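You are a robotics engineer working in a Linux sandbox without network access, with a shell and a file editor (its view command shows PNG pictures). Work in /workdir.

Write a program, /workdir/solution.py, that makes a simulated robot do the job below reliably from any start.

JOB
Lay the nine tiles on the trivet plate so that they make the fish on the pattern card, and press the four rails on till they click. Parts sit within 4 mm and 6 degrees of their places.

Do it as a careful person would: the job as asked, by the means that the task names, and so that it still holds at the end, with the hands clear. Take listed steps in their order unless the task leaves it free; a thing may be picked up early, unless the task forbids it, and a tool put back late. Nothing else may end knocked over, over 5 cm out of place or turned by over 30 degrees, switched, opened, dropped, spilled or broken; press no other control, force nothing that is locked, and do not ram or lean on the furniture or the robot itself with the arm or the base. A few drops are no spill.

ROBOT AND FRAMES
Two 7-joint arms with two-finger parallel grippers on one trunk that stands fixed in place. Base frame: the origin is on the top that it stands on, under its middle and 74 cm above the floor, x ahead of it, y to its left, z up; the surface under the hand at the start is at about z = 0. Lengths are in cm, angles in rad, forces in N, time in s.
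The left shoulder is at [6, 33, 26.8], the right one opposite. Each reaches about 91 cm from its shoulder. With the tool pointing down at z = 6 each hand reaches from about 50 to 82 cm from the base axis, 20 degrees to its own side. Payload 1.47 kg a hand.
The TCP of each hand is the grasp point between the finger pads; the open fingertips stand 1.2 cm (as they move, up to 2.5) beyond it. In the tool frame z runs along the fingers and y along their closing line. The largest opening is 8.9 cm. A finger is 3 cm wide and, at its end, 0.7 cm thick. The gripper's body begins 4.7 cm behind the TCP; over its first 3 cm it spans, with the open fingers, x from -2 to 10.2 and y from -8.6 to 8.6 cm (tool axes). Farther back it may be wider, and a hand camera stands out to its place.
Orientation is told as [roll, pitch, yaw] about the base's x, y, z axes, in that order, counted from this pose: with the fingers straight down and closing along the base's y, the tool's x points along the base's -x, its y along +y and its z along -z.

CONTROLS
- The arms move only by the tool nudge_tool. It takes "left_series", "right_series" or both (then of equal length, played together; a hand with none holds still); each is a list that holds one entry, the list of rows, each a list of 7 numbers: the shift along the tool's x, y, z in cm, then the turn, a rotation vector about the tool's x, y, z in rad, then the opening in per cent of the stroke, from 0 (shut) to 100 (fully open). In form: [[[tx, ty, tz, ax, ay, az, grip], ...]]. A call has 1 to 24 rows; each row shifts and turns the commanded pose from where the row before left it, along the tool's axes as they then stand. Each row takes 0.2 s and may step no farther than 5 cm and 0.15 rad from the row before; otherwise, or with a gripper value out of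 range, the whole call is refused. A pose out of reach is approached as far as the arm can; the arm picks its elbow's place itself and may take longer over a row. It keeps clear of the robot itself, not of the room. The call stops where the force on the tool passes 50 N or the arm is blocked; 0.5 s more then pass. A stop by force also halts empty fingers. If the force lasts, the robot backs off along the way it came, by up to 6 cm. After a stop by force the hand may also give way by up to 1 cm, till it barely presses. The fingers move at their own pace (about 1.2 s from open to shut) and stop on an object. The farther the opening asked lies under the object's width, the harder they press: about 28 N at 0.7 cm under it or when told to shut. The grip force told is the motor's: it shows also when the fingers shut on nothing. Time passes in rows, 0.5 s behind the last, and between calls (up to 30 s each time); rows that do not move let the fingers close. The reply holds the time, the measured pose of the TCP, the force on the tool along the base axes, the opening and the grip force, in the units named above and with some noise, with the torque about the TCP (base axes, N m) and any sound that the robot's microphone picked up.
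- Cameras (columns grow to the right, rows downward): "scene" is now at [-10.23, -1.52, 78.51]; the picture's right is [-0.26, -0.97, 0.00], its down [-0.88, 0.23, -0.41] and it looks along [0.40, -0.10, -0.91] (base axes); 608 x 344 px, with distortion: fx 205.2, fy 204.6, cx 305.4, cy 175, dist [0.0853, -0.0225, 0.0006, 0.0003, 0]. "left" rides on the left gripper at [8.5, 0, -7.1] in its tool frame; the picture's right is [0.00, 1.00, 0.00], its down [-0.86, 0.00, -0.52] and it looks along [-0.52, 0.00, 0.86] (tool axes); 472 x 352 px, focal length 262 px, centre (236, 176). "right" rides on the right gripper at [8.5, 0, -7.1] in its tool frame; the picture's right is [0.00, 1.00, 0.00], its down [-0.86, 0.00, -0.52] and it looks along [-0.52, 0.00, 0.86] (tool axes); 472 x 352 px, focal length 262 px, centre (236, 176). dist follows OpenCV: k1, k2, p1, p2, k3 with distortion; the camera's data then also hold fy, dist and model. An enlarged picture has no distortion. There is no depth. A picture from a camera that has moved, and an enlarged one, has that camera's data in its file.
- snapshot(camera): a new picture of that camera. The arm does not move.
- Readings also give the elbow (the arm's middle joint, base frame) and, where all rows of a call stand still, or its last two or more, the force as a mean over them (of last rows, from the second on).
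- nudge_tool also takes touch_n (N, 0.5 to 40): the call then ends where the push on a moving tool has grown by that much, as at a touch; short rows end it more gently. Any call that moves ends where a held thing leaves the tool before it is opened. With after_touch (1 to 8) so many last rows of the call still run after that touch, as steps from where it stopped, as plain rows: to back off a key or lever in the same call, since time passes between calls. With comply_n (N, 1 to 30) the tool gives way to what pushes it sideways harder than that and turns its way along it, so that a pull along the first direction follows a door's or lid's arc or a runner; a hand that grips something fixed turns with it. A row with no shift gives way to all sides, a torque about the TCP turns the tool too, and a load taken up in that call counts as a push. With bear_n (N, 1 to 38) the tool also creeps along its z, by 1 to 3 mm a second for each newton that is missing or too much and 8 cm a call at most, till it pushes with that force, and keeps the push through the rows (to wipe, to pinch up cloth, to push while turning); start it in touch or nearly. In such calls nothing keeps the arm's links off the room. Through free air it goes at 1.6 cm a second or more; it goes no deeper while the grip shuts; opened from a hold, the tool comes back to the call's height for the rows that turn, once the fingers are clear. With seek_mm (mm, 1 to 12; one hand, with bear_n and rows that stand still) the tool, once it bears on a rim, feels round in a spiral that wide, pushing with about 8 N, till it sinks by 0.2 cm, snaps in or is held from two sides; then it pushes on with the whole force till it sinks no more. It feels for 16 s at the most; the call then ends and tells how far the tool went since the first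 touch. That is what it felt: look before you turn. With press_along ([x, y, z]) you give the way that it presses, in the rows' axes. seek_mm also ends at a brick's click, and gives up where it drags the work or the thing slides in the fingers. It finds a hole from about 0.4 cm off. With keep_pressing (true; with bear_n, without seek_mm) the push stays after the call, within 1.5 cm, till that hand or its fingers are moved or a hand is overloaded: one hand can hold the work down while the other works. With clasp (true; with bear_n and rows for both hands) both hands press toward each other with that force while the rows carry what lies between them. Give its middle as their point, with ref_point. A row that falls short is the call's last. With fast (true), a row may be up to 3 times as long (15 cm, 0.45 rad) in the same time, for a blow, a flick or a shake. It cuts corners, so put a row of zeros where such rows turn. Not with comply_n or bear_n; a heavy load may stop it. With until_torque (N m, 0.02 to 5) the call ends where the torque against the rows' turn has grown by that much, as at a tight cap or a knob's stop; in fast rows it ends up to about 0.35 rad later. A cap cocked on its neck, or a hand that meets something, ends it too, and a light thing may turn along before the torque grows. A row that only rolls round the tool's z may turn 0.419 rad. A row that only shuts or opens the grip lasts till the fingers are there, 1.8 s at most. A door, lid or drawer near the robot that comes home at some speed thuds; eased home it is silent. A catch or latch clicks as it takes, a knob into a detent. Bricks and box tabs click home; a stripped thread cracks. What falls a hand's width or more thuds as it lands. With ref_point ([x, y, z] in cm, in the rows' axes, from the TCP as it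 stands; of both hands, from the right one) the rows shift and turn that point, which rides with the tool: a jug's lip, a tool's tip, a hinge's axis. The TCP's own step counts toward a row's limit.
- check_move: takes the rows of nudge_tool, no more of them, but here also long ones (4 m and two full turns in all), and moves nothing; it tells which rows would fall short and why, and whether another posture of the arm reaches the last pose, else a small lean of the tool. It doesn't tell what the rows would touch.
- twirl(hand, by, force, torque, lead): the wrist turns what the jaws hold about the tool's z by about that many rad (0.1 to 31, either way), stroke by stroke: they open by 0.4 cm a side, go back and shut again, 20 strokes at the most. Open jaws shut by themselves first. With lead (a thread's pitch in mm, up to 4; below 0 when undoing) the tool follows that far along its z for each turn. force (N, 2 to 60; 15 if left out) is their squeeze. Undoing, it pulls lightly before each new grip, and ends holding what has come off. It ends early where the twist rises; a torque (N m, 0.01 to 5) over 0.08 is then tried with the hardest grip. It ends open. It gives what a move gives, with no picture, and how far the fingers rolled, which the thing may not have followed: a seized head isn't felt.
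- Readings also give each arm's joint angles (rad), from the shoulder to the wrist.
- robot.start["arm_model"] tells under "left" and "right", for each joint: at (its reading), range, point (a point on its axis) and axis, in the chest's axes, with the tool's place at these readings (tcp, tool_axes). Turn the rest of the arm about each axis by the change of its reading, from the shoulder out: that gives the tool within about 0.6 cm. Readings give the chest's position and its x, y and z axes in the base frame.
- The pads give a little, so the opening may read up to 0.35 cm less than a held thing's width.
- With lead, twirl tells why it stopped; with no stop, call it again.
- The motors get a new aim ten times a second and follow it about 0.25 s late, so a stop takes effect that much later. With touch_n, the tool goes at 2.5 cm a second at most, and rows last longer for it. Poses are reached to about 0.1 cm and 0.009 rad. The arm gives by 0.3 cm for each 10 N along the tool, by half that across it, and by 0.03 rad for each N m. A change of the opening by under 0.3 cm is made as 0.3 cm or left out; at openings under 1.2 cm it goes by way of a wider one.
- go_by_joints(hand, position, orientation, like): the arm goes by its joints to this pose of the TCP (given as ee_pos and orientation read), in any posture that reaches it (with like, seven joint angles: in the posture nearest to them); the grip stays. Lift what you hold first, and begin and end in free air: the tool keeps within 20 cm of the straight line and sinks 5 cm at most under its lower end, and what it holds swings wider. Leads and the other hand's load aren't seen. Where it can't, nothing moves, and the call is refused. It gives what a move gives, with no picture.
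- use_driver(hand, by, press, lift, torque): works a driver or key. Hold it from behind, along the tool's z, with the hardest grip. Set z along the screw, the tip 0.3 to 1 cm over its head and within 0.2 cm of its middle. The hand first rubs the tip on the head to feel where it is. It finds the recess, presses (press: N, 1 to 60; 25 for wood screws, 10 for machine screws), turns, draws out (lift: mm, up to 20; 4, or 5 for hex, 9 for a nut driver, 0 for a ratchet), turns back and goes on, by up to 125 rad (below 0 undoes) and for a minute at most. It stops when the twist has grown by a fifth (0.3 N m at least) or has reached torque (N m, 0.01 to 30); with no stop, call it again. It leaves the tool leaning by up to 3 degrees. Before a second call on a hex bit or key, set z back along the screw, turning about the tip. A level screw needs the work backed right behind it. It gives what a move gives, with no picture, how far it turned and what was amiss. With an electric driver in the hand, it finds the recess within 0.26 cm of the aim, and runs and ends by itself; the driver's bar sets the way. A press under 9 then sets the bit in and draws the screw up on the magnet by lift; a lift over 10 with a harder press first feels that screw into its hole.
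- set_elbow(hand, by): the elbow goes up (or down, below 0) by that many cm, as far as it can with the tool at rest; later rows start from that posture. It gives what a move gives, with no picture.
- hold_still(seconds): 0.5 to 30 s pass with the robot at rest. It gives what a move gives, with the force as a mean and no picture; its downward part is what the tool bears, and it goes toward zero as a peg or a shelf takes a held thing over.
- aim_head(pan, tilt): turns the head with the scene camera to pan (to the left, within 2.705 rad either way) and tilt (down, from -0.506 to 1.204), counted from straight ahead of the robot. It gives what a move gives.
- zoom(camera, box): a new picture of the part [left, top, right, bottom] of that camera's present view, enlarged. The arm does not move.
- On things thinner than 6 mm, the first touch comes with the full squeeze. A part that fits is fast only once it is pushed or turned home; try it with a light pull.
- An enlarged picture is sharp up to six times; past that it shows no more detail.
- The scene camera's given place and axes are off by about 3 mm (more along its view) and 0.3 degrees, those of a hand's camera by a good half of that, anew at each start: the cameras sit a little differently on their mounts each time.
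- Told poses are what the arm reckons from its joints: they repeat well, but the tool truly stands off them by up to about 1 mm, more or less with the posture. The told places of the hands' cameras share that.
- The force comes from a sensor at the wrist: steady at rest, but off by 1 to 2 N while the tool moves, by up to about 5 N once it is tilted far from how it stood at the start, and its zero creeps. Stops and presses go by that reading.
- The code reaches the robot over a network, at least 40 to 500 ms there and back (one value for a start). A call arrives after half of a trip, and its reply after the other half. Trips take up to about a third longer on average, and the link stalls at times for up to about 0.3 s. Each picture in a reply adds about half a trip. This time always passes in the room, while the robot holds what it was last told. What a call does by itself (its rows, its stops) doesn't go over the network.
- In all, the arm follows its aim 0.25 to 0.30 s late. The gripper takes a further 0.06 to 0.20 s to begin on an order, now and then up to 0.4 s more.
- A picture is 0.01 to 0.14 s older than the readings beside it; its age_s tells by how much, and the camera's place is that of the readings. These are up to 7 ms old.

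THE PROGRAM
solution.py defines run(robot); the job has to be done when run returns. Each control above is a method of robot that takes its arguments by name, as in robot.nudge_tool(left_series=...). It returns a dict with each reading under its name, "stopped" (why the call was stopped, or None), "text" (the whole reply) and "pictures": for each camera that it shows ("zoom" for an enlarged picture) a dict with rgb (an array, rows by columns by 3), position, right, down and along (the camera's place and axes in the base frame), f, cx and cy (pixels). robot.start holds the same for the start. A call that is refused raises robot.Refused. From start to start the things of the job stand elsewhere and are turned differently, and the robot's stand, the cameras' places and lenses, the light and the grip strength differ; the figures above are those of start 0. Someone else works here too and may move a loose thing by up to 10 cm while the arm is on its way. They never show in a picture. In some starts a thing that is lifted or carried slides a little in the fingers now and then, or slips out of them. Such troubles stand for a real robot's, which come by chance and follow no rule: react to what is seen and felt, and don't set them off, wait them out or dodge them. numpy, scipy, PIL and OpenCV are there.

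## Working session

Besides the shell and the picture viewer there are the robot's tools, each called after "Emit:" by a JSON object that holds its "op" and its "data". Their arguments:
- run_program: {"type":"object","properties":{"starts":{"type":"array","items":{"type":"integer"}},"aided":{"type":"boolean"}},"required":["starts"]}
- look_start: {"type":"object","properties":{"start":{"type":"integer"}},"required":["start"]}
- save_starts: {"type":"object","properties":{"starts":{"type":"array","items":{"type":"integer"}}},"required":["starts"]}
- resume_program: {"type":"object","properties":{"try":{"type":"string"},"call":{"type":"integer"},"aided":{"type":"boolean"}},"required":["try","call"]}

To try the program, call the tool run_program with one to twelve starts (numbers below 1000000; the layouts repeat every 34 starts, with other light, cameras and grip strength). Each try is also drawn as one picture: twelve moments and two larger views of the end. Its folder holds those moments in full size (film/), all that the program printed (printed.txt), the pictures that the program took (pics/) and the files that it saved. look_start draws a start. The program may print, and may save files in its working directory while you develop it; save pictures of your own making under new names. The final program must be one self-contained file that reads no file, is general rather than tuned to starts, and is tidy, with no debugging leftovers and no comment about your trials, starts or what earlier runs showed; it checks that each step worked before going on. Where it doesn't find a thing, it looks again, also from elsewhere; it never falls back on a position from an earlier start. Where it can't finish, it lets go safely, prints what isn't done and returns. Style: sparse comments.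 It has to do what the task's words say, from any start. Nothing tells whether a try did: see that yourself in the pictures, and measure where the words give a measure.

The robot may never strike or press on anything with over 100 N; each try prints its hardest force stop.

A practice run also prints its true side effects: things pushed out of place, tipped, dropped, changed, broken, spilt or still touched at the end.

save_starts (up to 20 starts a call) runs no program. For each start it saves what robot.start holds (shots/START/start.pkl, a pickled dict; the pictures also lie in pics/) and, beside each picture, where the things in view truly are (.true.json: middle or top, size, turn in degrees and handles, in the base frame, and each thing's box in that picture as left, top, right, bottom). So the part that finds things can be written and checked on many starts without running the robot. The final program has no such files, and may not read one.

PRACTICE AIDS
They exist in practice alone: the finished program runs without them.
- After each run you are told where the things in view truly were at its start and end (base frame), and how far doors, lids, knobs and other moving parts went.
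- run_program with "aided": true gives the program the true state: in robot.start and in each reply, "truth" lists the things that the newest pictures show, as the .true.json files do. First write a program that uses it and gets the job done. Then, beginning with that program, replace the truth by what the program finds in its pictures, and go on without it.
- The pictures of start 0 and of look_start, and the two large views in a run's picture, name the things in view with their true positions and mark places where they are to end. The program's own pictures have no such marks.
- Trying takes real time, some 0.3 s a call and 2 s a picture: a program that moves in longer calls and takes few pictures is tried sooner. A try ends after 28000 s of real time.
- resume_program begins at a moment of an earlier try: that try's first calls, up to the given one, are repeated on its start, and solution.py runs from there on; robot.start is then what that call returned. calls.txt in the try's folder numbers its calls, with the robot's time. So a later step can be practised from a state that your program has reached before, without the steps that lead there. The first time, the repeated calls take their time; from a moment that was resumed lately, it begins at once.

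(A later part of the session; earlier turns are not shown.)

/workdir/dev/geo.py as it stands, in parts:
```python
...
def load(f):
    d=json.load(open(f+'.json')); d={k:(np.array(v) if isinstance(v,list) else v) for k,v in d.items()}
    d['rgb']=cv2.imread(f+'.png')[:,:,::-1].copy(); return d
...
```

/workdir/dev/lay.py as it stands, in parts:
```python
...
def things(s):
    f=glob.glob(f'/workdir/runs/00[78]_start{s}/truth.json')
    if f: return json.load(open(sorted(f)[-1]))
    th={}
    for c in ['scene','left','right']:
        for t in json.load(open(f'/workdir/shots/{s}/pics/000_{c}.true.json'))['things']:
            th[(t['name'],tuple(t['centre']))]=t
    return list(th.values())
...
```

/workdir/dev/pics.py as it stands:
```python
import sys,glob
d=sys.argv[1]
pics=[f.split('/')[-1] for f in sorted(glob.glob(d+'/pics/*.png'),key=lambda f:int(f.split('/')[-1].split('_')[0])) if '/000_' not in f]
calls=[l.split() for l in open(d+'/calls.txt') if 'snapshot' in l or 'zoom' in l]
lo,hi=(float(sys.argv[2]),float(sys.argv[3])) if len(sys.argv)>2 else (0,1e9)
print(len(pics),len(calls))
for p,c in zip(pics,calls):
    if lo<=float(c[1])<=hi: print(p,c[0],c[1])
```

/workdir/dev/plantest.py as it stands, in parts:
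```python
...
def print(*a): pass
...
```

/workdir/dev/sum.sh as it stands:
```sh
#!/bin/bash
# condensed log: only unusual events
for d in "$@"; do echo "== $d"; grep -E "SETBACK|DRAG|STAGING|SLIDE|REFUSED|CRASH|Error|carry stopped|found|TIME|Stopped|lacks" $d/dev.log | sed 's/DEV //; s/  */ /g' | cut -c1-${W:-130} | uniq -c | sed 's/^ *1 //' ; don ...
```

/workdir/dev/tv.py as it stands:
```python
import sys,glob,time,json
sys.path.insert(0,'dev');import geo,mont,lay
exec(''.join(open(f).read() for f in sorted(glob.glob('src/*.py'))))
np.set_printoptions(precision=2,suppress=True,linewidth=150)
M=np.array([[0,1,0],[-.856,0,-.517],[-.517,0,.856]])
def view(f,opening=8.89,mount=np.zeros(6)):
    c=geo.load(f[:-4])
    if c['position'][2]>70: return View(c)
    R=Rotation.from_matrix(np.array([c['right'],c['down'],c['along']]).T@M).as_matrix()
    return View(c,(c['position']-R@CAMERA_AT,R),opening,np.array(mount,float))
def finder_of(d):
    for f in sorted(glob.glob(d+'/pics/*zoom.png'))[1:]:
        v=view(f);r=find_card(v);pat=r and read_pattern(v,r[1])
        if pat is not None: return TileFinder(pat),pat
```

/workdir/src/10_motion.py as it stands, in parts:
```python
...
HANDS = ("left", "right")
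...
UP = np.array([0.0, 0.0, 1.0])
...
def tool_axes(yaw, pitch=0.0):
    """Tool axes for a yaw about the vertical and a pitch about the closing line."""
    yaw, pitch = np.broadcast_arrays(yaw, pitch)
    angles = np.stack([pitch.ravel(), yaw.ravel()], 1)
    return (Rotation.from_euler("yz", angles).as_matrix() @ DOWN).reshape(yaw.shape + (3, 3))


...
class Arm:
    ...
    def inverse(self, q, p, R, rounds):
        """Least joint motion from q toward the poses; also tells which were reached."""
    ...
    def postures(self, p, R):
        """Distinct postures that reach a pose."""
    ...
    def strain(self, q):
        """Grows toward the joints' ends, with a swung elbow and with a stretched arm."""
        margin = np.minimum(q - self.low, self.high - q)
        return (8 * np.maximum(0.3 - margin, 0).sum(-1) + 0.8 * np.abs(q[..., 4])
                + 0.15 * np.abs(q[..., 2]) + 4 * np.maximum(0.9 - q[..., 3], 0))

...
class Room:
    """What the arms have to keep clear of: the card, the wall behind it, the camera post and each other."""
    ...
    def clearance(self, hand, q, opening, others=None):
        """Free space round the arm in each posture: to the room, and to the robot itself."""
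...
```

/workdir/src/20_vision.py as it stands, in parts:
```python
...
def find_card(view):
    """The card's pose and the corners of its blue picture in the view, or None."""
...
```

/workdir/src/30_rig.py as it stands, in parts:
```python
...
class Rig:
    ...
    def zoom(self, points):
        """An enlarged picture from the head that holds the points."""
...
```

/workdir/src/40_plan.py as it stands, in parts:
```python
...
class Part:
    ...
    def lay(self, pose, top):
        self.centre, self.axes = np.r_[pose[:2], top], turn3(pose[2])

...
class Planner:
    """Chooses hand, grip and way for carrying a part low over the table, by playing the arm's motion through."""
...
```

```bash
cd /workdir && dev/sum.sh runs/021_*; grep -v "DEV plate\|DEV held\|gripped\|lowered" runs/021_start17/dev.log | cut -c1-170 | head -90
```

```text
== runs/021_start0
head survey 13 True lacks [] [0, 1, 0, 1]
STAGING [ 45. -36. 5.1] left 11.0 -0.3 0.5 [-1.1 0. 1.8]
DRAG tile 2 [ 2.1 -5.1] left 0.4 [-0.37 0.37 -0.85]
STAGING [48. -6. 6.6] right 5.8 2.4 0.0 [0. 0. 1.4]
SLIDE tile 2 0.01 0.12
SLIDE tile 4 0.01 0.03
SLIDE tile 8 0.01 0.02
STAGING [24. -9. 2.4] left 3.3 2.5 0.25 [-0.6 0. 1.7]
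SETBACK tile 3 does not lie flat 567.0 
SETBACK tile 3 does not lie flat 581.7 
SLIDE tile 3 0.38 0.06
SLIDE tile 3 0.35 0.08
SLIDE tile 2 -0.0 0.02
SLIDE tile 1 -0.01 0.01
SLIDE tile 7 0.01 0.02
SLIDE tile 8 -0.02 0.05
SLIDE tile 7 0.01 0.02
SLIDE tile 7 0.02 0.07
SLIDE tile 1 -0.01 0.02
STAGING [21. 6. -1.5] right 0.5 4.0 0.0 [0. 0. 1.6]
== runs/021_start17
head survey 13 True lacks [] [0, 0, 1, 1]
STAGING [ 36. -27. -0.3] left 3.8 2.4 0.25 [0. 0.6 1.7]
STAGING [ 36. -27. 2.] right 9.0 0.1 0.25 [-0. -0.6 1.7]
DRAG tile 8 [2.1 5.1] left 3.0 [ 0.52 -0. -0.85]
SETBACK tile 8 is not where it was seen 249.3 
found tile 8 [-4.6 11.8 1.2] [0. 0.] 
head survey 13 True lacks [] [0, 0, 1, 1]
STAGING [ 36. -27. 2.] right 9.1 0.0 0.25 [-0. -0.6 1.7]
DRAG tile 8 [2.1 5.1] left 3.1 [ 0.52 -0. -0.85]
SETBACK tile 8 is not where it was seen 274.6 
found tile 8 [-4.6 11.8 1.2] [0. 0.] 
head survey 13 True lacks [] [0, 0, 1, 1]
STAGING [ 36. -27. 2.] right 9.1 0.0 0.25 [-0. -0.6 1.7]
DRAG tile 8 [2.1 5.1] left 3.1 [ 0.52 -0. -0.85]
SETBACK tile 8 is not where it was seen 298.1 
found tile 8 [-4.6 11.8 1.2] [0. 0.] 
head survey 13 True lacks [] [0, 0, 1, 1]
STAGING [ 36. -27. 2.] right 9.1 0.0 0.25 [-0. -0.6 1.7]
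DRAG tile 8 [2.1 5.1] left 3.1 [ 0.52 -0. -0.85]
SETBACK tile 8 is not where it was seen 322.2 
found tile 8 [-4.5 11.8 1.2] [0. 0.] 
head survey 13 True lacks [] [0, 0, 1, 1]
STAGING [ 36. -27. 2.] right 9.1 0.0 0.25 [-0. -0.6 1.7]
DRAG tile 8 [2.1 5.1] left 3.1 [ 0.52 -0. -0.85]
SETBACK tile 8 is not where it was seen 345.9 
found tile 8 [-4.6 11.7 1.2] [0. 0.] 
head survey 13 True lacks [] [0, 0, 1, 1]
STAGING [ 36. -27. 2.] right 9.1 0.0 0.25 [-0. -0.6 1.7]
DRAG tile 8 [2.1 5.1] left 3.1 [ 0.52 -0. -0.85]
SETBACK tile 8 is not where it was seen 370.4 
found tile 8 [-4.6 11.8 1.2] [0. 0.] 
head survey 13 True lacks [] [0, 0, 1, 1]
STAGING [ 36. -27. 2.] right 9.1 0.0 0.25 [-0. -0.6 1.7]
DRAG tile 8 [2.1 5.1] left 3.1 [ 0.52 -0. -0.85]
SETBACK tile 8 is not where it was seen 394.5 
     24 SETBACK no clear way for the left arm 397.5 
REFUSED left [-1.58 -0.77 -0.29 1.8 0.41 2.05 1.95] [-0.24 -1.42 0.26 2.12 0.17 1.66 2.23] [19. 24. 53.]
REFUSED left [-2.36 -1.08 0. 1.82 0.77 2.51 1.12] [-0.24 -1.42 0.26 2.12 0.17 1.66 2.23] [19. 24. 53.]
found tile 8 [-4.6 11.8 1.2] [0. 0.] 
head survey 13 True lacks [] [0, 0, 1, 1]
     18 SETBACK no clear way for the left arm 474.3 
STAGING [ 36. -27. 2.] right 9.1 0.1 0.25 [-0. -0.6 1.7]
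DRAG tile 8 [2.1 5.1] left 3.1 [ 0.52 -0. -0.85]
SETBACK no clear way for the left arm 508.0 
STAGING [ 36. -27. 2.] right 9.1 0.1 0.25 [-0. -0.6 1.7]
DRAG tile 8 [2.1 5.1] left 3.1 [ 0.52 -0. -0.85]
SETBACK no clear way for the left arm 508.0 
STAGING [ 36. -27. 2.] right 9.1 0.1 0.25 [-0. -0.6 1.7]
DRAG tile 8 [2.1 5.1] left 3.1 [ 0.52 -0. -0.85]
SETBACK no clear way for the left arm 508.0 
STAGING [ 36. -27. 2.] right 9.1 0.1 0.25 [-0. -0.6 1.7]
DRAG tile 8 [2.1 5.1] left 3.1 [ 0.52 -0. -0.85]
SETBACK no clear way for the left arm 508.0 
STAGING [ 36. -27. 2.] right 9.1 0.1 0.25 [-0. -0.6 1.7]
DRAG tile 8 [2.1 5.1] left 3.1 [ 0.52 -0. -0.85]
SETBACK no clear way for the left arm 508.0 
== runs/021_start3
head survey 9 True lacks [2, 3, 5, 9] [0, 1, 0, 1]
STAGING [ 33. -18. 0.9] left 3.6 5.1 0.5 [1.1 0. 1.8]
STAGING [27. -3. 1.1] left 1.7 5.1 0.25 [-0. -0.6 1.7]
carry stopped stopped in row 8 (left hand): the held thing left the tool; the commanded pose is now the measured one [28.9 31.2 6.
SETBACK tile 8 is not in the fingers 290.3 
found tile 8 [29.7 37.8 1.7] [-11. -4.] 
head survey 13 True lacks [] [0, 1, 0, 1]
STAGING [27. -3. 5.9] left 2.7 4.7 0.25 [0.6 0. 1.7]
STAGING [27. -3. 3.1] left 6.3 2.3 0.5 [-1.1 0. 1.8]
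STAGING [27. -6. -0.5] right 3.0 2.5 0.25 [0. 0.6 1.7]
STAGING [27. -6. 5.8] left 3.1 4.7 0.25 [-0. -0.6 1.7]
STAGING [30. 48. 4.4] left 0.7 7.6 0.0 [0. 0. 1.6]
STAGING [27. 3. -1.6] left 5.6 1.9 0.0 [-5.5 0. 1.6]
== runs/021_start4
head survey 13 True lacks [] [0, 0, 1, 1]
STAGING [33. 36. 4.] right 8.9 0.3 0.5 [0. 1.1 1.8]
DRAG tile 1 [3.9 3.9] right 1.9 [-0.52 0. -0.85]
STAGING [ 24. -12. -0.7] left 7.3 0.5 0.25 [ 0.6 -0. 1.7]
DRAG tile 1 [3.9 3.9] right 1.9 [-0.52 0. -0.85]
carry stopped stopped in row 10 (left hand): the held thing left the tool; the commanded pose is now the measured one [19.6 -3.3 5
SETBACK tile 1 is not in the fingers 324.6 
found tile 1 [15.6 -5.5 1.2] [0. 0.] 
head survey 13 True lacks [] [0, 0, 1, 1]
STAGING [33. 39. -1.9] left 2.2 4.0 0.25 [0. 0.6 1.7]
STAGING [30. 42. 2.] right 3.8 3.2 0.25 [-6.1 0. 1.9]
DEV head survey 13 True lacks [] [0, 0, 1, 1]
DEV plan tile 5 [  2.5 -18.7   1.2] ('left', 1.6, 3.1, 0) t 17.9
DEV mount left 4 [ 0.0657 -0.0736  0.0432  0.0008 -0.0029  0.0003] [29.262 -7.938 -2.38 ]
DEV refind [-0.25 -0.09 -0.  ] 0.0 [0. 0.]
DEV chart 4:[-0.2 -0.4  0.1]
DEV plan tile 2 [12.9  3.3  1.2] ('right', 6.1, 0.6, 0) t 70.7
DEV STAGING [ 36.  -27.   -0.3] left 3.8 2.4 0.25 [0.  0.6 1.7]
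DEV refind [-0.33  0.09 -0.  ] 0.01 [0. 0.]
DEV plan tile 2 [ 36.  -27.    1.2] ('right', 0.6, 7.4, 0) t 97.2
DEV mount right 3 [-0.0545  0.1155  0.2071 -0.0011  0.0003 -0.0005] [29.164 -7.952 -2.386]
DEV refind [ 0.03 -0.03  0.  ] 0.0 [0. 0.]
DEV chart 4:[-0.4 -1.4 -1. ] 1:[ 0.3 -1.1 -0.9]
DEV plan tile 4 [ 46.  -29.4   1.2] ('right', 0.5, 7.4, 0) t 150.8
DEV refind [-0.33  0.14 -0.  ] 0.0 [0. 0.]
DEV chart 3:[ 0.1 -0.3 -0.8] 4:[ 0.6 -1.2 -0.8] 1:[ 0.6 -1.  -1. ]
DEV plan tile 6 [ 59.4 -35.3   1.2] ('right', 0.7, 7.4, 0) t 181.2
DEV refind [-0.37  0.16 -0.  ] 0.0 [0. 0.]
DEV chart 5:[ 0.7 -0.2  0.2] 3:[ 0.1 -0.3 -0.6] 4:[ 0.3 -1.4 -0.4] 1:[ 0.8 -1.  -1.1]
DEV plan tile 8 [-4.3 11.7  1.2] None t 212.2
DEV STAGING [ 36. -27.   2.] right 9.0 0.1 0.25 [-0.  -0.6  1.7]
DEV DRAG tile 8 [2.1 5.1] left 3.0 [ 0.52 -0.   -0.85]
DEV SETBACK tile 8 is not where it was seen 249.3 
DEV found tile 8 [-4.6 11.8  1.2] [0. 0.] 
DEV head survey 13 True lacks [] [0, 0, 1, 1]
DEV plan tile 8 [-4.6 11.8  1.2] None t 254.1
DEV STAGING [ 36. -27.   2.] right 9.1 0.0 0.25 [-0.  -0.6  1.7]
DEV DRAG tile 8 [2.1 5.1] left 3.1 [ 0.52 -0.   -0.85]
DEV SETBACK tile 8 is not where it was seen 274.6 
DEV found tile 8 [-4.6 11.8  1.2] [0. 0.] 
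DEV head survey 13 True lacks [] [0, 0, 1, 1]
DEV plan tile 8 [-4.6 11.8  1.2] None t 279.4
DEV STAGING [ 36. -27.   2.] right 9.1 0.0 0.25 [-0.  -0.6  1.7]
DEV DRAG tile 8 [2.1 5.1] left 3.1 [ 0.52 -0.   -0.85]
DEV SETBACK tile 8 is not where it was seen 298.1 
DEV found tile 8 [-4.6 11.8  1.2] [0. 0.] 
DEV head survey 13 True lacks [] [0, 0, 1, 1]
DEV plan tile 8 [-4.6 11.8  1.2] None t 302.9
DEV STAGING [ 36. -27.   2.] right 9.1 0.0 0.25 [-0.  -0.6  1.7]
DEV DRAG tile 8 [2.1 5.1] left 3.1 [ 0.52 -0.   -0.85]
DEV SETBACK tile 8 is not where it was seen 322.2 
DEV found tile 8 [-4.5 11.8  1.2] [0. 0.] 
DEV head survey 13 True lacks [] [0, 0, 1, 1]
DEV plan tile 8 [-4.5 11.8  1.2] None t 327.0
DEV STAGING [ 36. -27.   2.] right 9.1 0.0 0.25 [-0.  -0.6  1.7]
DEV DRAG tile 8 [2.1 5.1] left 3.1 [ 0.52 -0.   -0.85]
DEV SETBACK tile 8 is not where it was seen 345.9 
DEV found tile 8 [-4.6 11.7  1.2] [0. 0.] 
DEV head survey 13 True lacks [] [0, 0, 1, 1]
DEV plan tile 8 [-4.6 11.7  1.2] None t 350.7
DEV STAGING [ 36. -27.   2.] right 9.1 0.0 0.25 [-0.  -0.6  1.7]
DEV DRAG tile 8 [2.1 5.1] left 3.1 [ 0.52 -0.   -0.85]
DEV SETBACK tile 8 is not where it was seen 370.4 
DEV found tile 8 [-4.6 11.8  1.2] [0. 0.] 
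DEV head survey 13 True lacks [] [0, 0, 1, 1]
DEV plan tile 8 [-4.6 11.8  1.2] None t 375.2
DEV STAGING [ 36. -27.   2.] right 9.1 0.0 0.25 [-0.  -0.6  1.7]
DEV DRAG tile 8 [2.1 5.1] left 3.1 [ 0.52 -0.   -0.85]
DEV SETBACK tile 8 is not where it was seen 394.5 
DEV plan tile 1 [ 16.1 -20.7   1.2] ('left', 1.6, 4.3, 0) t 394.5
DEV SETBACK no clear way for the left arm 397.5 
DEV plan tile 1 [ 16.1 -20.7   1.2] ('left', 1.6, 4.3, 0) t 397.5
DEV SETBACK no clear way for the left arm 397.5 
DEV plan tile 1 [ 16.1 -20.7   1.2] ('left', 1.6, 4.3, 0) t 397.5
DEV SETBACK no clear way for the left arm 397.5 
DEV plan tile 1 [ 16.1 -20.7   1.2] ('left', 1.6, 4.3, 0) t 397.5
DEV SETBACK no clear way for the left arm 397.5 
DEV plan tile 1 [ 16.1 -20.7   1.2] ('left', 1.6, 4.3, 0) t 397.5
DEV SETBACK no clear way for the left arm 397.5 
DEV plan tile 1 [ 16.1 -20.7   1.2] ('left', 1.6, 4.3, 0) t 397.5
DEV SETBACK no clear way for the left arm 397.5 
DEV plan tile 1 [ 16.1 -20.7   1.2] ('left', 1.6, 4.3, 0) t 397.5
DEV SETBACK no clear way for the left arm 397.5 
DEV plan tile 1 [ 16.1 -20.7   1.2] ('left', 1.6, 4.3, 0) t 397.5
DEV SETBACK no clear way for the left arm 397.5 
DEV plan tile 1 [ 16.1 -20.7   1.2] ('left', 1.6, 4.3, 0) t 397.5
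DEV SETBACK no clear way for the left arm 397.5 
DEV plan tile 1 [ 16.1 -20.7   1.2] ('left', 1.6, 4.3, 0) t 397.5
DEV SETBACK no clear way for the left arm 397.5 
DEV plan tile 1 [ 16.1 -20.7   1.2] ('left', 1.6, 4.3, 0) t 397.5
DEV SETBACK no clear way for the left arm 397.5 
DEV plan tile 1 [ 16.1 -20.7   1.2] ('left', 1.6, 4.3, 0) t 397.5
DEV SETBACK no clear way for the left arm 397.5 
DEV plan tile 3 [ 25.7 -26.2   1.2] ('left', 1.1, 7.2, 0) t 397.5
DEV SETBACK no clear way for the left arm 397.5 
DEV plan tile 3 [ 25.7 -26.2   1.2] ('left', 1.1, 7.2, 0) t 397.5
DEV SETBACK no clear way for the left arm 397.5 
DEV plan tile 3 [ 25.7 -26.2   1.2] ('left', 1.1, 7.2, 0) t 397.5
DEV SETBACK no clear way for the left arm 397.5 
DEV plan tile 3 [ 25.7 -26.2   1.2] ('left', 1.1, 7.2, 0) t 397.5
DEV SETBACK no clear way for the left arm 397.5 
```

View /workdir/runs/021_start17/film.png

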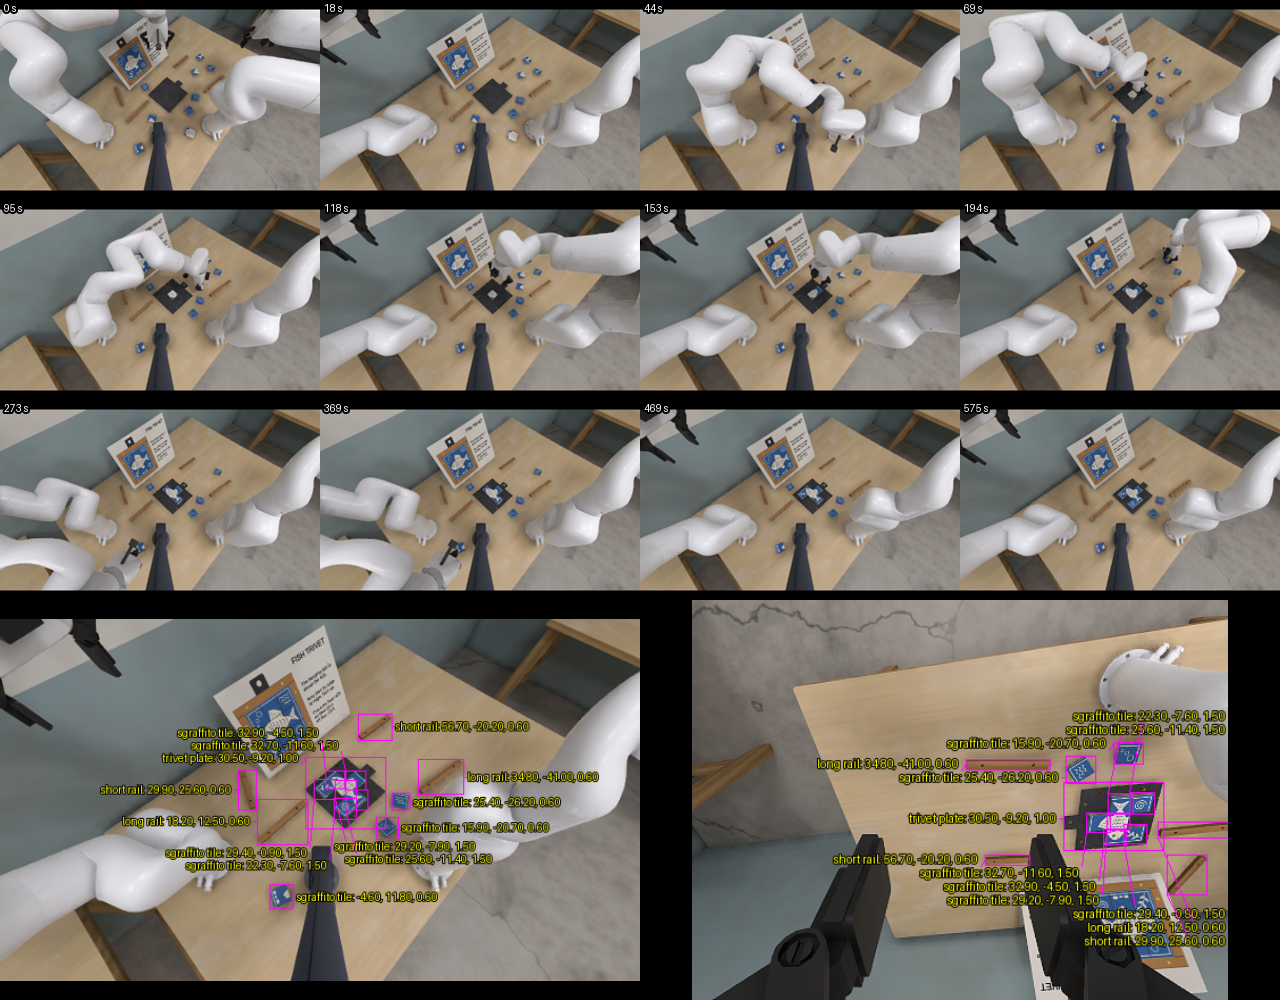

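```bash
cd /workdir && python dev/pics.py runs/021_start17 240 252; grep -n "" runs/021_start17/calls.txt | awk -F'[ :]+' '1' | sed -n 100,125p | cut -c1-220
```

```text
50 50
152_left.png 124 249.6
100:100 186.5 s snapshot
101:101 187.8 s nudge_tool
102:102 191.8 s nudge_tool
103:103 193.7 s nudge_tool
104:104 198.7 s nudge_tool
105:105 198.9 s snapshot
106:106 200.3 s nudge_tool
107:107 201.3 s nudge_tool
108:108 204.9 s nudge_tool
109:109 206.7 s nudge_tool
110:110 207.9 s nudge_tool
111:111 209.0 s nudge_tool
112:112 210.6 s nudge_tool
113:113 212.2 s go_by_joints
114:114 212.4 s snapshot
115:115 233.8 s go_by_joints
116:116 236.9 s go_by_joints
117:117 238.9 s nudge_tool
118:118 240.9 s go_by_joints
119:119 243.1 s go_by_joints
120:120 245.0 s go_by_joints
121:121 246.6 s go_by_joints
122:122 248.0 s go_by_joints
123:123 249.3 s go_by_joints
124:124 249.6 s snapshot
125:125 252.7 s nudge_tool
```

View /workdir/runs/021_start17/pics/152_left.png

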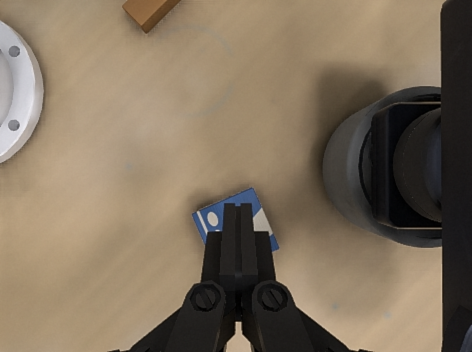

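```bash
cd /workdir && grep "DEV" runs/021_start0/dev.log | grep -v "gripped\|lowered\|held" | cut -c1-260 | sed -n '/tile 7 \[/,$p' | sed 's/  */ /g' | head -70
```

```text
DEV plan tile 7 [ 55.5 -33.8 1.2] ('right', 1.1, 7.6, 0) t 483.8
DEV refind [-1.36 0.59 0. ] 0.0 [0. 0.]
DEV plate [1.5 1.9 0.3] [46. 27.] 9 -0.09
DEV plate [ 0.1 -0.6 -0.2] [121. 95.] 32 -0.02
DEV chart 6:[ 0. -0.8 0.5] 5:[ 2.1 -0.5 -0.4] 7:[ 1.1 -1.1 0.3] 3:[0.6 0.3 0.4] 0:[-1.2 0.6 0.3] 4:[ 1.2 -0.6 -0. ] 2:[ 0.4 0.4 -0.2] 1:[-0.4 0.6 -0.6]
DEV plan tile 9 [38.6 -2.9 1.2] ('right', 1.2, 5.4, 0) t 520.9
DEV refind [-0.87 0.08 -0. ] 0.0 [0. 0.]
DEV plate [-0.8 0.2 0.2] [38. 0.] 12 -0.1
DEV plate [ 0.2 -0.2 -0.2] [113. 105.] 36 -0.0
DEV chart 6:[-1. -0.7 0.4] 5:[ 1.3 1.4 -0. ] 7:[-0.7 -1.1 0.3] 8:[-0.4 0.3 0.2] 3:[-0.9 0.4 -0.8] 0:[-1.3 1.5 0. ] 4:[-0.4 -0.2 -1.1] 2:[0.1 1.7 0. ] 1:[-0.3 1.1 -1. ]
DEV SETBACK tile 3 does not lie flat 567.0 
DEV plate [ 0.5 -0.3 0. ] [112. 102.] 36 -0.01
DEV chart 6:[-1.1 -0.5 0.4] 5:[ 1.2 1.6 -0. ] 7:[-0.9 -0.9 0.3] 8:[-0.5 0.5 0.3] 3:[-1. 0.5 -0.8] 0:[-1.4 1.5 0.1] 4:[-0.6 -0. -1.1] 2:[0. 2. 0.1] 1:[-0.5 1.2 -0.8]
DEV SETBACK tile 3 does not lie flat 581.7 
DEV plate [-0.3 -0. 0. ] [112. 101.] 36 -0.02
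DEV chart 6:[-1.2 -0.3 0.4] 5:[ 1.1 1.8 -0.1] 7:[-1. -0.8 0.3] 8:[-0.6 0.7 0.3] 3:[-1.1 0.6 -0.8] 0:[-1.5 1.6 0.1] 4:[-0.7 0.2 -1. ] 2:[-0.1 2.2 -0. ] 1:[-0.6 1.3 -0.9]
DEV SLIDE tile 3 0.38 0.06
DEV plate [0.2 0.2 0. ] [112. 105.] 36 0.01
DEV chart 6:[-1.3 -0.2 0.4] 5:[ 1.1 2. -0. ] 7:[-1. -0.6 0.3] 8:[-0.6 0.9 0.2] 3:[-1.1 0.8 -0.9] 0:[-1.5 1.6 0.1] 4:[-0.7 0.3 -1.1] 2:[-0.1 2.4 0. ] 1:[-0.7 1.4 -0.6]
DEV SLIDE tile 3 0.35 0.08
DEV plate [ 0.1 -0.4 -0. ] [112. 102.] 36 0.01
DEV chart 6:[-1.3 -0.2 0.4] 5:[1. 2. 0.] 7:[-1.1 -0.6 0.3] 8:[-0.6 0.9 0.2] 3:[-1.2 0.7 -0.8] 0:[-1.6 1.7 0.1] 4:[-0.8 0.3 -1.1] 2:[-0.2 2.4 0.1] 1:[-0.7 1.4 -0.8]
DEV SLIDE tile 2 -0.0 0.02
DEV plate [-0. -0.2 -0. ] [113. 101.] 36 0.02
DEV chart 6:[-1.5 -0.1 0.1] 5:[ 1. 2.2 -0.1] 7:[-1.1 -1.1 -0.3] 8:[-0.6 1.2 0.1] 3:[-1.3 0.7 -1. ] 0:[-1.7 1.7 -0. ] 4:[-0.7 -0.9 -0.3] 2:[ 0.8 2.7 -0.4] 1:[ 0.5 -0.5 -0.4]
DEV SLIDE tile 1 -0.01 0.01
DEV plate [ 0.1 -0.1 0. ] [112. 100.] 36 0.02
DEV chart 6:[-1.4 -1.8 0. ] 5:[ 1. 2.3 -0.1] 7:[-1. -1.7 0.2] 8:[-0.4 1.3 0. ] 3:[-1.1 -1.6 0.1] 0:[ 0.3 -1.2 -0. ] 4:[-0.7 -1.5 0.3] 2:[ 0.9 2.8 -0.2] 1:[ 0.6 -0.1 -0.1]
DEV SLIDE tile 7 0.01 0.02
DEV plate [ 0.1 0.4 -0.1] [112. 100.] 36 0.01
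DEV chart 6:[-1.6 0. 0.3] 5:[ 1. 2.1 -0.1] 7:[-1. -2. 0.2] 8:[-0.4 1. -0. ] 3:[-1.1 0.2 0.3] 0:[0.1 0.5 0.2] 4:[-0.8 -1.8 0.2] 2:[ 0.9 2.6 -0.2] 1:[ 0.5 -0.5 -0. ]
DEV SLIDE tile 8 -0.02 0.05
DEV plate [0. 0. 0.1] [112. 101.] 36 0.01
DEV chart 6:[-1.7 -0. 0.2] 5:[ 0.9 1.9 -0.1] 7:[ 0.2 0.1 -0.1] 8:[ 0.5 1.1 -0.1] 3:[-1.1 0.2 0.2] 0:[0.1 0.7 0.4] 4:[-0.5 0.4 -0.1] 2:[ 0.9 2.6 -0.2] 1:[ 0.5 1. -0.1]
DEV SLIDE tile 7 0.01 0.02
DEV plate [ 0.1 -0.3 0. ] [112. 100.] 36 0.05
DEV chart 6:[ 0.3 -1.2 -0.3] 5:[ 0.9 2.1 -0.1] 7:[ 0.5 0.2 -0.3] 8:[ 0.8 1.1 -0.3] 3:[-1.2 0.3 0.2] 0:[0.1 0.6 0.3] 4:[-0.5 0.5 -0.1] 2:[ 0.9 2.6 -0.3] 1:[0.5 0.9 0. ]
DEV plan a short rail [ 74.4 -23.1 1.2] ('right', 3.1, 2.6, 0) t 727.8
DEV refind [-1.59 0.36 0. ] 0.0 [0. 0.]
DEV plate [ 0.8 -0.1 -0. ] [ 3. 27.] 19 -0.05
DEV press 8 0.1 0.08 [-1.7, 2.2, 7.6] None
DEV press 16 0.1 -0.02 [-4.8, 0.1, 15.5] snap
DEV press 24 0.1 -0.02 [-4.0, 2.2, 22.9] None
DEV plate [-1.1 -0.3 -0. ] [ 63. 102.] 38 -0.05
DEV chart 6:[ 0. -2.2 -0.3] 5:[1. 1.6 0. ] 7:[ 0.6 -0.8 -0.3] 8:[ 1.2 0.3 -0.1] 3:[-1.1 -0. -0. ] 0:[0.1 0.6 0.2] 4:[-0.4 0.1 -0.1] 2:[ 0.8 2.5 -0.2] 1:[ 0.5 0.8 -0.1] None:[-1. 0.5 -0.2]
DEV SLIDE tile 7 0.02 0.07
DEV plate [ 0.1 0.5 -0.1] [ 64. 102.] 38 -0.02
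DEV chart 6:[-0.2 0.9 0.1] 5:[1. 1.2 0.1] 7:[ 0.7 -1.1 -0.3] 8:[1.2 0. 0. ] 3:[-0.8 1.4 -0. ] 0:[0.1 1.8 0.1] 4:[ 0.2 -0.2 0.1] 2:[ 0.8 1.9 -0.2] 1:[ 0.5 0.5 -0.2] None:[-0.8 -0.1 -0. ]
DEV SLIDE tile 1 -0.01 0.02
DEV plate [ 0.2 -0.1 0.1] [ 64. 103.] 38 -0.01
DEV chart 6:[-0.4 -1.1 0. ] 5:[1.1 1.2 0. ] 7:[ 0.6 -1.1 -0.3] 8:[ 1.1 -0.1 -0.4] 3:[-1.1 -0.5 -0.1] 0:[-0.3 0.1 0. ] 4:[ 0.2 -0.1 -0.1] 2:[ 0.9 1.9 -0.2] 1:[ 0.6 0.6 -0.2] None:[-0.8 0. -0.1]
DEV plan a short rail [27.5 7.9 1.2] ('left', 1.2, 6.5, 0) t 813.9
DEV refind [-0.52 -0.01 0. ] 0.01 [0. 0.]
DEV plate [-2.5 0. -0.3] [ 4. 26.] 19 -0.01
DEV press 8 0.16 0.14 [-1.2, 1.9, 7.1] None
DEV press 16 0.16 0.13 [-1.6, 2.9, 14.2] None
DEV press 24 0.16 0.04 [-1.6, 3.5, 23.1] snap
DEV plate [ 0.9 -0.9 0.1] [ 16. 103.] 40 0.03
DEV chart 6:[-0.3 -1.1 0. ] 5:[ 0.5 1.4 -0. ] 7:[ 0.7 -1.1 -0.4] 8:[ 1.1 -0.1 -0.3] None:[ 0.5 -0. 0.1] 3:[-1. -0.5 -0.1] 0:[-0.2 0. 0. ] 4:[ 0.2 -0.2 0. ] 2:[ 0.9 1.8 -0.2] 1:[ 0.5 0.6 -0.5] None:[-0.8 0. -0.1]
DEV plan a long rail [ 65.1 -33.4 1.2] ('right', 1.2, 7.8, 0) t 866.3
DEV refind [-1.53 0.52 0. ] 0.01 [0. 0.]
DEV plate [1.6 2.9 0.1] [27. 0.] 19 -0.03
DEV press 8 0.11 0.1 [-1.5, -1.2, 7.7] None
DEV press 16 0.11 0.09 [-2.7, -0.8, 14.0] None
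DEV press 24 0.11 -0.02 [-2.7, -0.4, 21.6] snap
DEV plate [ 0.4 -1.5 0.1] [ 8. 38.] 42 0.06
DEV chart 6:[-0.3 -0.9 0. ] 5:[ 0.8 1.3 -0.1] 7:[ 0.6 -0.9 -0.4] 8:[ 1.1 0.1 -0.2] None:[ 0.4 -0. 0.3] 3:[-1.1 -0.6 0. ] 0:[-0.4 -0.1 0.1] 4:[ 0.2 -0.2 -0. ] 2:[ 1.2 1.8 -0.2] 1:[ 0.4 0.6 -0.4] None:[-0.6 0.1 -0.1] None:[-0.3 -0.9 -0.1]
DEV plan a long rail [14.8 19.2 1.2] None t 919.3
DEV STAGING [21. 6. -1.5] right 0.5 4.0 0.0 [0. 0. 1.6]
DEV refind [-0.48 -0.02 0. ] 0.0 [0. 0.]
```

```bash
cd /workdir && ls runs/021_start0 | head; awk '$2>555 && $2<600' runs/021_start0/calls.txt; python dev/pics.py runs/021_start0 555 570; python - <<'EOF'
import json,glob
print(open(sorted(glob.glob('/workdir/runs/021_start0/pics/*left.json'))[20]).read()[:600])
EOF
```

```text
calls.txt
dev.log
film
film.png
pics
printed.txt
solution.py
279 555.4 s nudge_tool
280 556.8 s go_by_joints
281 557.1 s snapshot
282 560.3 s nudge_tool
283 561.9 s go_by_joints
284 563.0 s nudge_tool
285 567.0 s nudge_tool
286 568.0 s nudge_tool
287 570.0 s nudge_tool
288 571.7 s go_by_joints
289 572.0 s snapshot
290 574.9 s nudge_tool
291 576.6 s go_by_joints
292 577.6 s nudge_tool
293 581.7 s nudge_tool
294 582.7 s nudge_tool
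295 584.7 s nudge_tool
296 586.2 s go_by_joints
297 586.5 s snapshot
298 589.5 s nudge_tool
299 591.0 s go_by_joints
300 592.0 s nudge_tool
301 596.0 s nudge_tool
302 597.0 s nudge_tool
303 598.0 s nudge_tool
304 599.1 s nudge_tool
78 78
323_right.png 281 557.1
{"position": [19.67, -24.68, 13.21], "right": [-0.7197, 0.6942, 0.0015], "down": [0.5938, 0.6144, 0.5194], "along": [0.3597, 0.3748, -0.8545], "f": 261.5, "cx": 236.0, "cy": 176.0, "age_s": 0.046}
```

```bash
cd /workdir && ls runs/021_start0/film; cat > tmp/t30.py <<'EOF'
exec(open('dev/tv.py').read())
import pickle
st=pickle.load(open('shots/0/start.pkl','rb'))
room=Room(st)
card=[t for t in lay.things(0) if 'card' in t['name']][0]
f=sorted(glob.glob('runs/021_start0/pics/*zoom.png'))[1]
room.card=find_card(view(f))[0];print(room.card)
pl=Planner(room)
spot=np.array([24.7,-24.9,2.1])
for hand in HANDS:
    arm=room.arms[hand]
    for k in range(4):
        R=tool_axes(np.radians(136)+k*np.pi/2)
        q=arm.postures(spot+6*UP,R)
        if not len(q): continue
        lo,ok=arm.inverse(q,spot+2.47*UP,R,10)
        a=room.clearance(hand,q,2.8,pl.rest);b=room.clearance(hand,lo,2.8,pl.rest)
        i=np.argsort(arm.strain(q))[:3]
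        print(hand,k,[(q[j].round(1).tolist(),round(arm.strain(q)[j],1),round(a[0][j],1),round(a[1][j],1),round(b[0][j],1),round(b[1][j],1)) for j in i[:2]])
EOF
python tmp/t30.py | sed 's/np.float64//g'
```

```text
00_0s.png
01_25s.png
02_67s.png
03_114s.png
04_161s.png
05_234s.png
06_359s.png
07_503s.png
08_656s.png
09_768s.png
10_900s.png
11_1008s.png
[60.44  3.38 -0.78]
left 0 [([1.3, 0.6, -0.0, 1.6, 0.0, 0.9, 0.5], (0.0), (12.9), (9.0), (9.4), (8.2)), ([1.0, 0.6, 0.3, 1.6, -0.2, 0.9, 0.6], (0.2), (12.9), (9.3), (9.4), (9.3))]
left 1 [([1.3, 0.6, -0.0, 1.6, 0.0, 0.9, 2.1], (0.0), (12.9), (9.0), (9.4), (8.2)), ([1.0, 0.6, 0.3, 1.6, -0.2, 0.9, 2.2], (0.2), (12.9), (9.5), (9.4), (9.6))]
left 2 [([1.3, 0.6, -0.0, 1.6, 0.0, 0.9, -2.7], (0.0), (12.9), (9.0), (9.4), (8.2)), ([1.0, 0.6, 0.3, 1.6, -0.2, 0.9, -2.5], (0.2), (12.9), (9.3), (9.4), (9.3))]
left 3 [([1.3, 0.6, -0.0, 1.6, 0.0, 0.9, -1.1], (0.0), (12.9), (5.2), (9.4), (5.2)), ([1.0, 0.6, 0.3, 1.6, -0.2, 0.9, -0.9], (0.2), (12.9), (5.2), (9.4), (5.2))]
right 0 [([0.6, -0.8, -0.3, 3.1, -0.3, 0.8, 1.4], (2.4), (12.9), (2.6), (10.7), (2.5)), ([0.2, -0.8, 0.3, 3.1, 0.3, 0.8, 1.0], (2.4), (12.9), (2.6), (10.7), (2.5))]
right 1 [([0.6, -0.8, -0.3, 3.1, -0.3, 0.8, -0.2], (2.4), (12.9), (2.6), (10.9), (2.5)), ([0.2, -0.8, 0.3, 3.1, 0.3, 0.8, -0.6], (2.4), (12.9), (2.6), (10.9), (2.5))]
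right 2 [([0.6, -0.8, -0.3, 3.1, -0.3, 0.8, -1.8], (2.4), (12.9), (2.6), (10.4), (2.5)), ([0.2, -0.8, 0.3, 3.1, 0.3, 0.8, -2.1], (2.4), (12.9), (2.6), (10.5), (2.5))]
right 3 [([0.2, -0.8, 0.3, 3.1, 0.3, 0.8, 2.6], (2.4), (12.9), (2.6), (10.3), (2.5)), ([0.1, -0.8, 0.5, 3.1, 0.5, 0.9, 2.4], (2.5), (12.9), (2.0), (9.9), (1.5))]
```

View /workdir/runs/021_start0/pics/323_right.png

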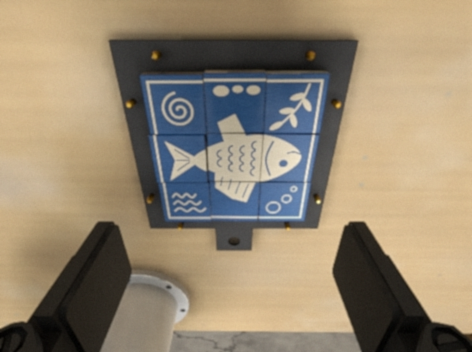

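```bash
cd /workdir && sed -n '/394.5/,$p' runs/021_start17/dev.log | grep -v "no clear way\|STAGING\|DRAG" | cut -c1-200 | awk '{k=$1$2$3$4} k!=p{print} {p=k}' | head -40; awk '$2>392' runs/021_start17/calls.txt | tr '\n' ';'; python - <<'EOF'
import pickle,numpy as np
st=pickle.load(open('/workdir/shots/0/start.pkl','rb'))
print(np.array(st['arm_model']['left']['range']).T)
EOF
```

```text
DEV SETBACK tile 8 is not where it was seen 394.5 
DEV plan tile 1 [ 16.1 -20.7   1.2] ('left', 1.6, 4.3, 0) t 394.5
DEV plan tile 3 [ 25.7 -26.2   1.2] ('left', 1.1, 7.2, 0) t 397.5
DEV plan tile 7 [ 48.4 -41.3   1.2] ('right', 1.4, 7.6, 0) t 397.5
DEV REFUSED left [-1.58 -0.77 -0.29  1.8   0.41  2.05  1.95] [-0.24 -1.42  0.26  2.12  0.17  1.66  2.23] [19. 24. 53.]
DEV REFUSED left [-2.36 -1.08  0.    1.82  0.77  2.51  1.12] [-0.24 -1.42  0.26  2.12  0.17  1.66  2.23] [19. 24. 53.]
DEV refind [-0.29  0.17 -0.  ] 0.0 [0. 0.]
DEV gripped 5.0 22.3 [-0.04 -0.03  0.09] depth 0.61
DEV plate [-0.1  0.8  0.2] [14. 30.] 5 -0.06
DEV held 0.96 [ 0.05  0.08 -0.05] [-0.  -0.3  0.3] [ 0.5 -0.3]
DEV lowered 0.69
DEV found tile 8 [-4.6 11.8  1.2] [0. 0.] 
DEV head survey 13 True lacks [] [0, 0, 1, 1]
DEV plate [0.  0.1 0.2] [121.  96.] 20 -0.01
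DEV chart 5:[ 0.9 -0.2  0.3] 3:[0.1 0.  0.1] 6:[ 0.6 -0.1  0.3] 4:[ 0.7 -1.5  0.5] 1:[ 0.6 -0.6 -1.6]
DEV plan tile 8 [-4.6 11.8  1.2] None t 490.2
DEV plan tile 9 [36.1  7.4  1.2] ('left', 1.3, 3.9, 0) t 508.0
DEV refind [-0.22  0.08 -0.  ] 0.0 [0. 0.]
DEV gripped 5.0 21.4 [ 0.   -0.02  0.1 ] depth 0.6
DEV plate [-0.8  0.2 -0. ] [13. 33.] 8 -0.07
DEV held 0.94 [-0.02 -0.04 -0.  ] [-0.1  0.1  0.1] [-0.1  0.2]
DEV lowered 0.58
DEV plate [ 0.7 -0.2 -0. ] [120.  95.] 24 -0.01
DEV chart 5:[1.2 0.1 0.4] 3:[0.3 0.  0.1] 8:[-1.4 -0.9  0.6] 6:[ 0.8 -0.2  0.3] 4:[ 0.7 -0.8  0.9] 1:[ 0.7  0.1 -0.7]
Not done: tile 1 is not laid; tile 3 is not laid; tile 8 is not laid; 4 of the rails are not pressed on.
158 393.0 s nudge_tool;159 394.5 s go_by_joints;160 394.8 s snapshot;161 397.5 s nudge_tool;162 418.9 s go_by_joints;163 420.6 s go_by_joints;164 423.3 s go_by_joints;165 425.4 s go_by_joints;166 428.6 s go_by_joints;167 430.7 s go_by_joints;168 432.6 s go_by_joints;169 434.1 s nudge_tool;170 437.5 s go_by_joints;171 440.0 s go_by_joints;172 440.2 s snapshot;173 441.7 s nudge_tool;174 444.6 s nudge_tool;175 446.5 s nudge_tool;176 451.6 s nudge_tool;177 451.8 s snapshot;178 453.2 s nudge_tool;179 454.2 s nudge_tool;180 456.8 s nudge_tool;181 458.6 s nudge_tool;182 459.8 s nudge_tool;183 461.1 s nudge_tool;184 464.4 s go_by_joints;185 468.6 s go_by_joints;186 470.2 s nudge_tool;187 472.3 s go_by_joints;188 474.3 s go_by_joints;189 474.5 s snapshot;190 485.9 s go_by_joints;191 488.2 s go_by_joints;192 490.2 s go_by_joints;193 490.5 s snapshot;194 508.0 s nudge_tool;195 539.7 s nudge_tool;196 544.8 s go_by_joints;197 545.0 s snapshot;198 546.3 s nudge_tool;199 549.3 s nudge_tool;200 551.4 s nudge_tool;201 557.0 s nudge_tool;202 559.5 s nudge_tool;203 559.7 s snapshot;204 561.1 s nudge_tool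;205 564.2 s nudge_tool;206 565.9 s nudge_tool;207 567.3 s nudge_tool;208 568.4 s nudge_tool;209 570.0 s nudge_tool;210 571.3 s go_by_joints;211 571.5 s snapshot;212 574.7 s go_by_joints;[[-3.05433 -2.02458 -3.05433 -0.05236 -3.05433 -1.65806 -3.05433]
 [ 3.05433  2.05949  3.05433  3.15905  3.05433  3.10669  3.05433]]
```

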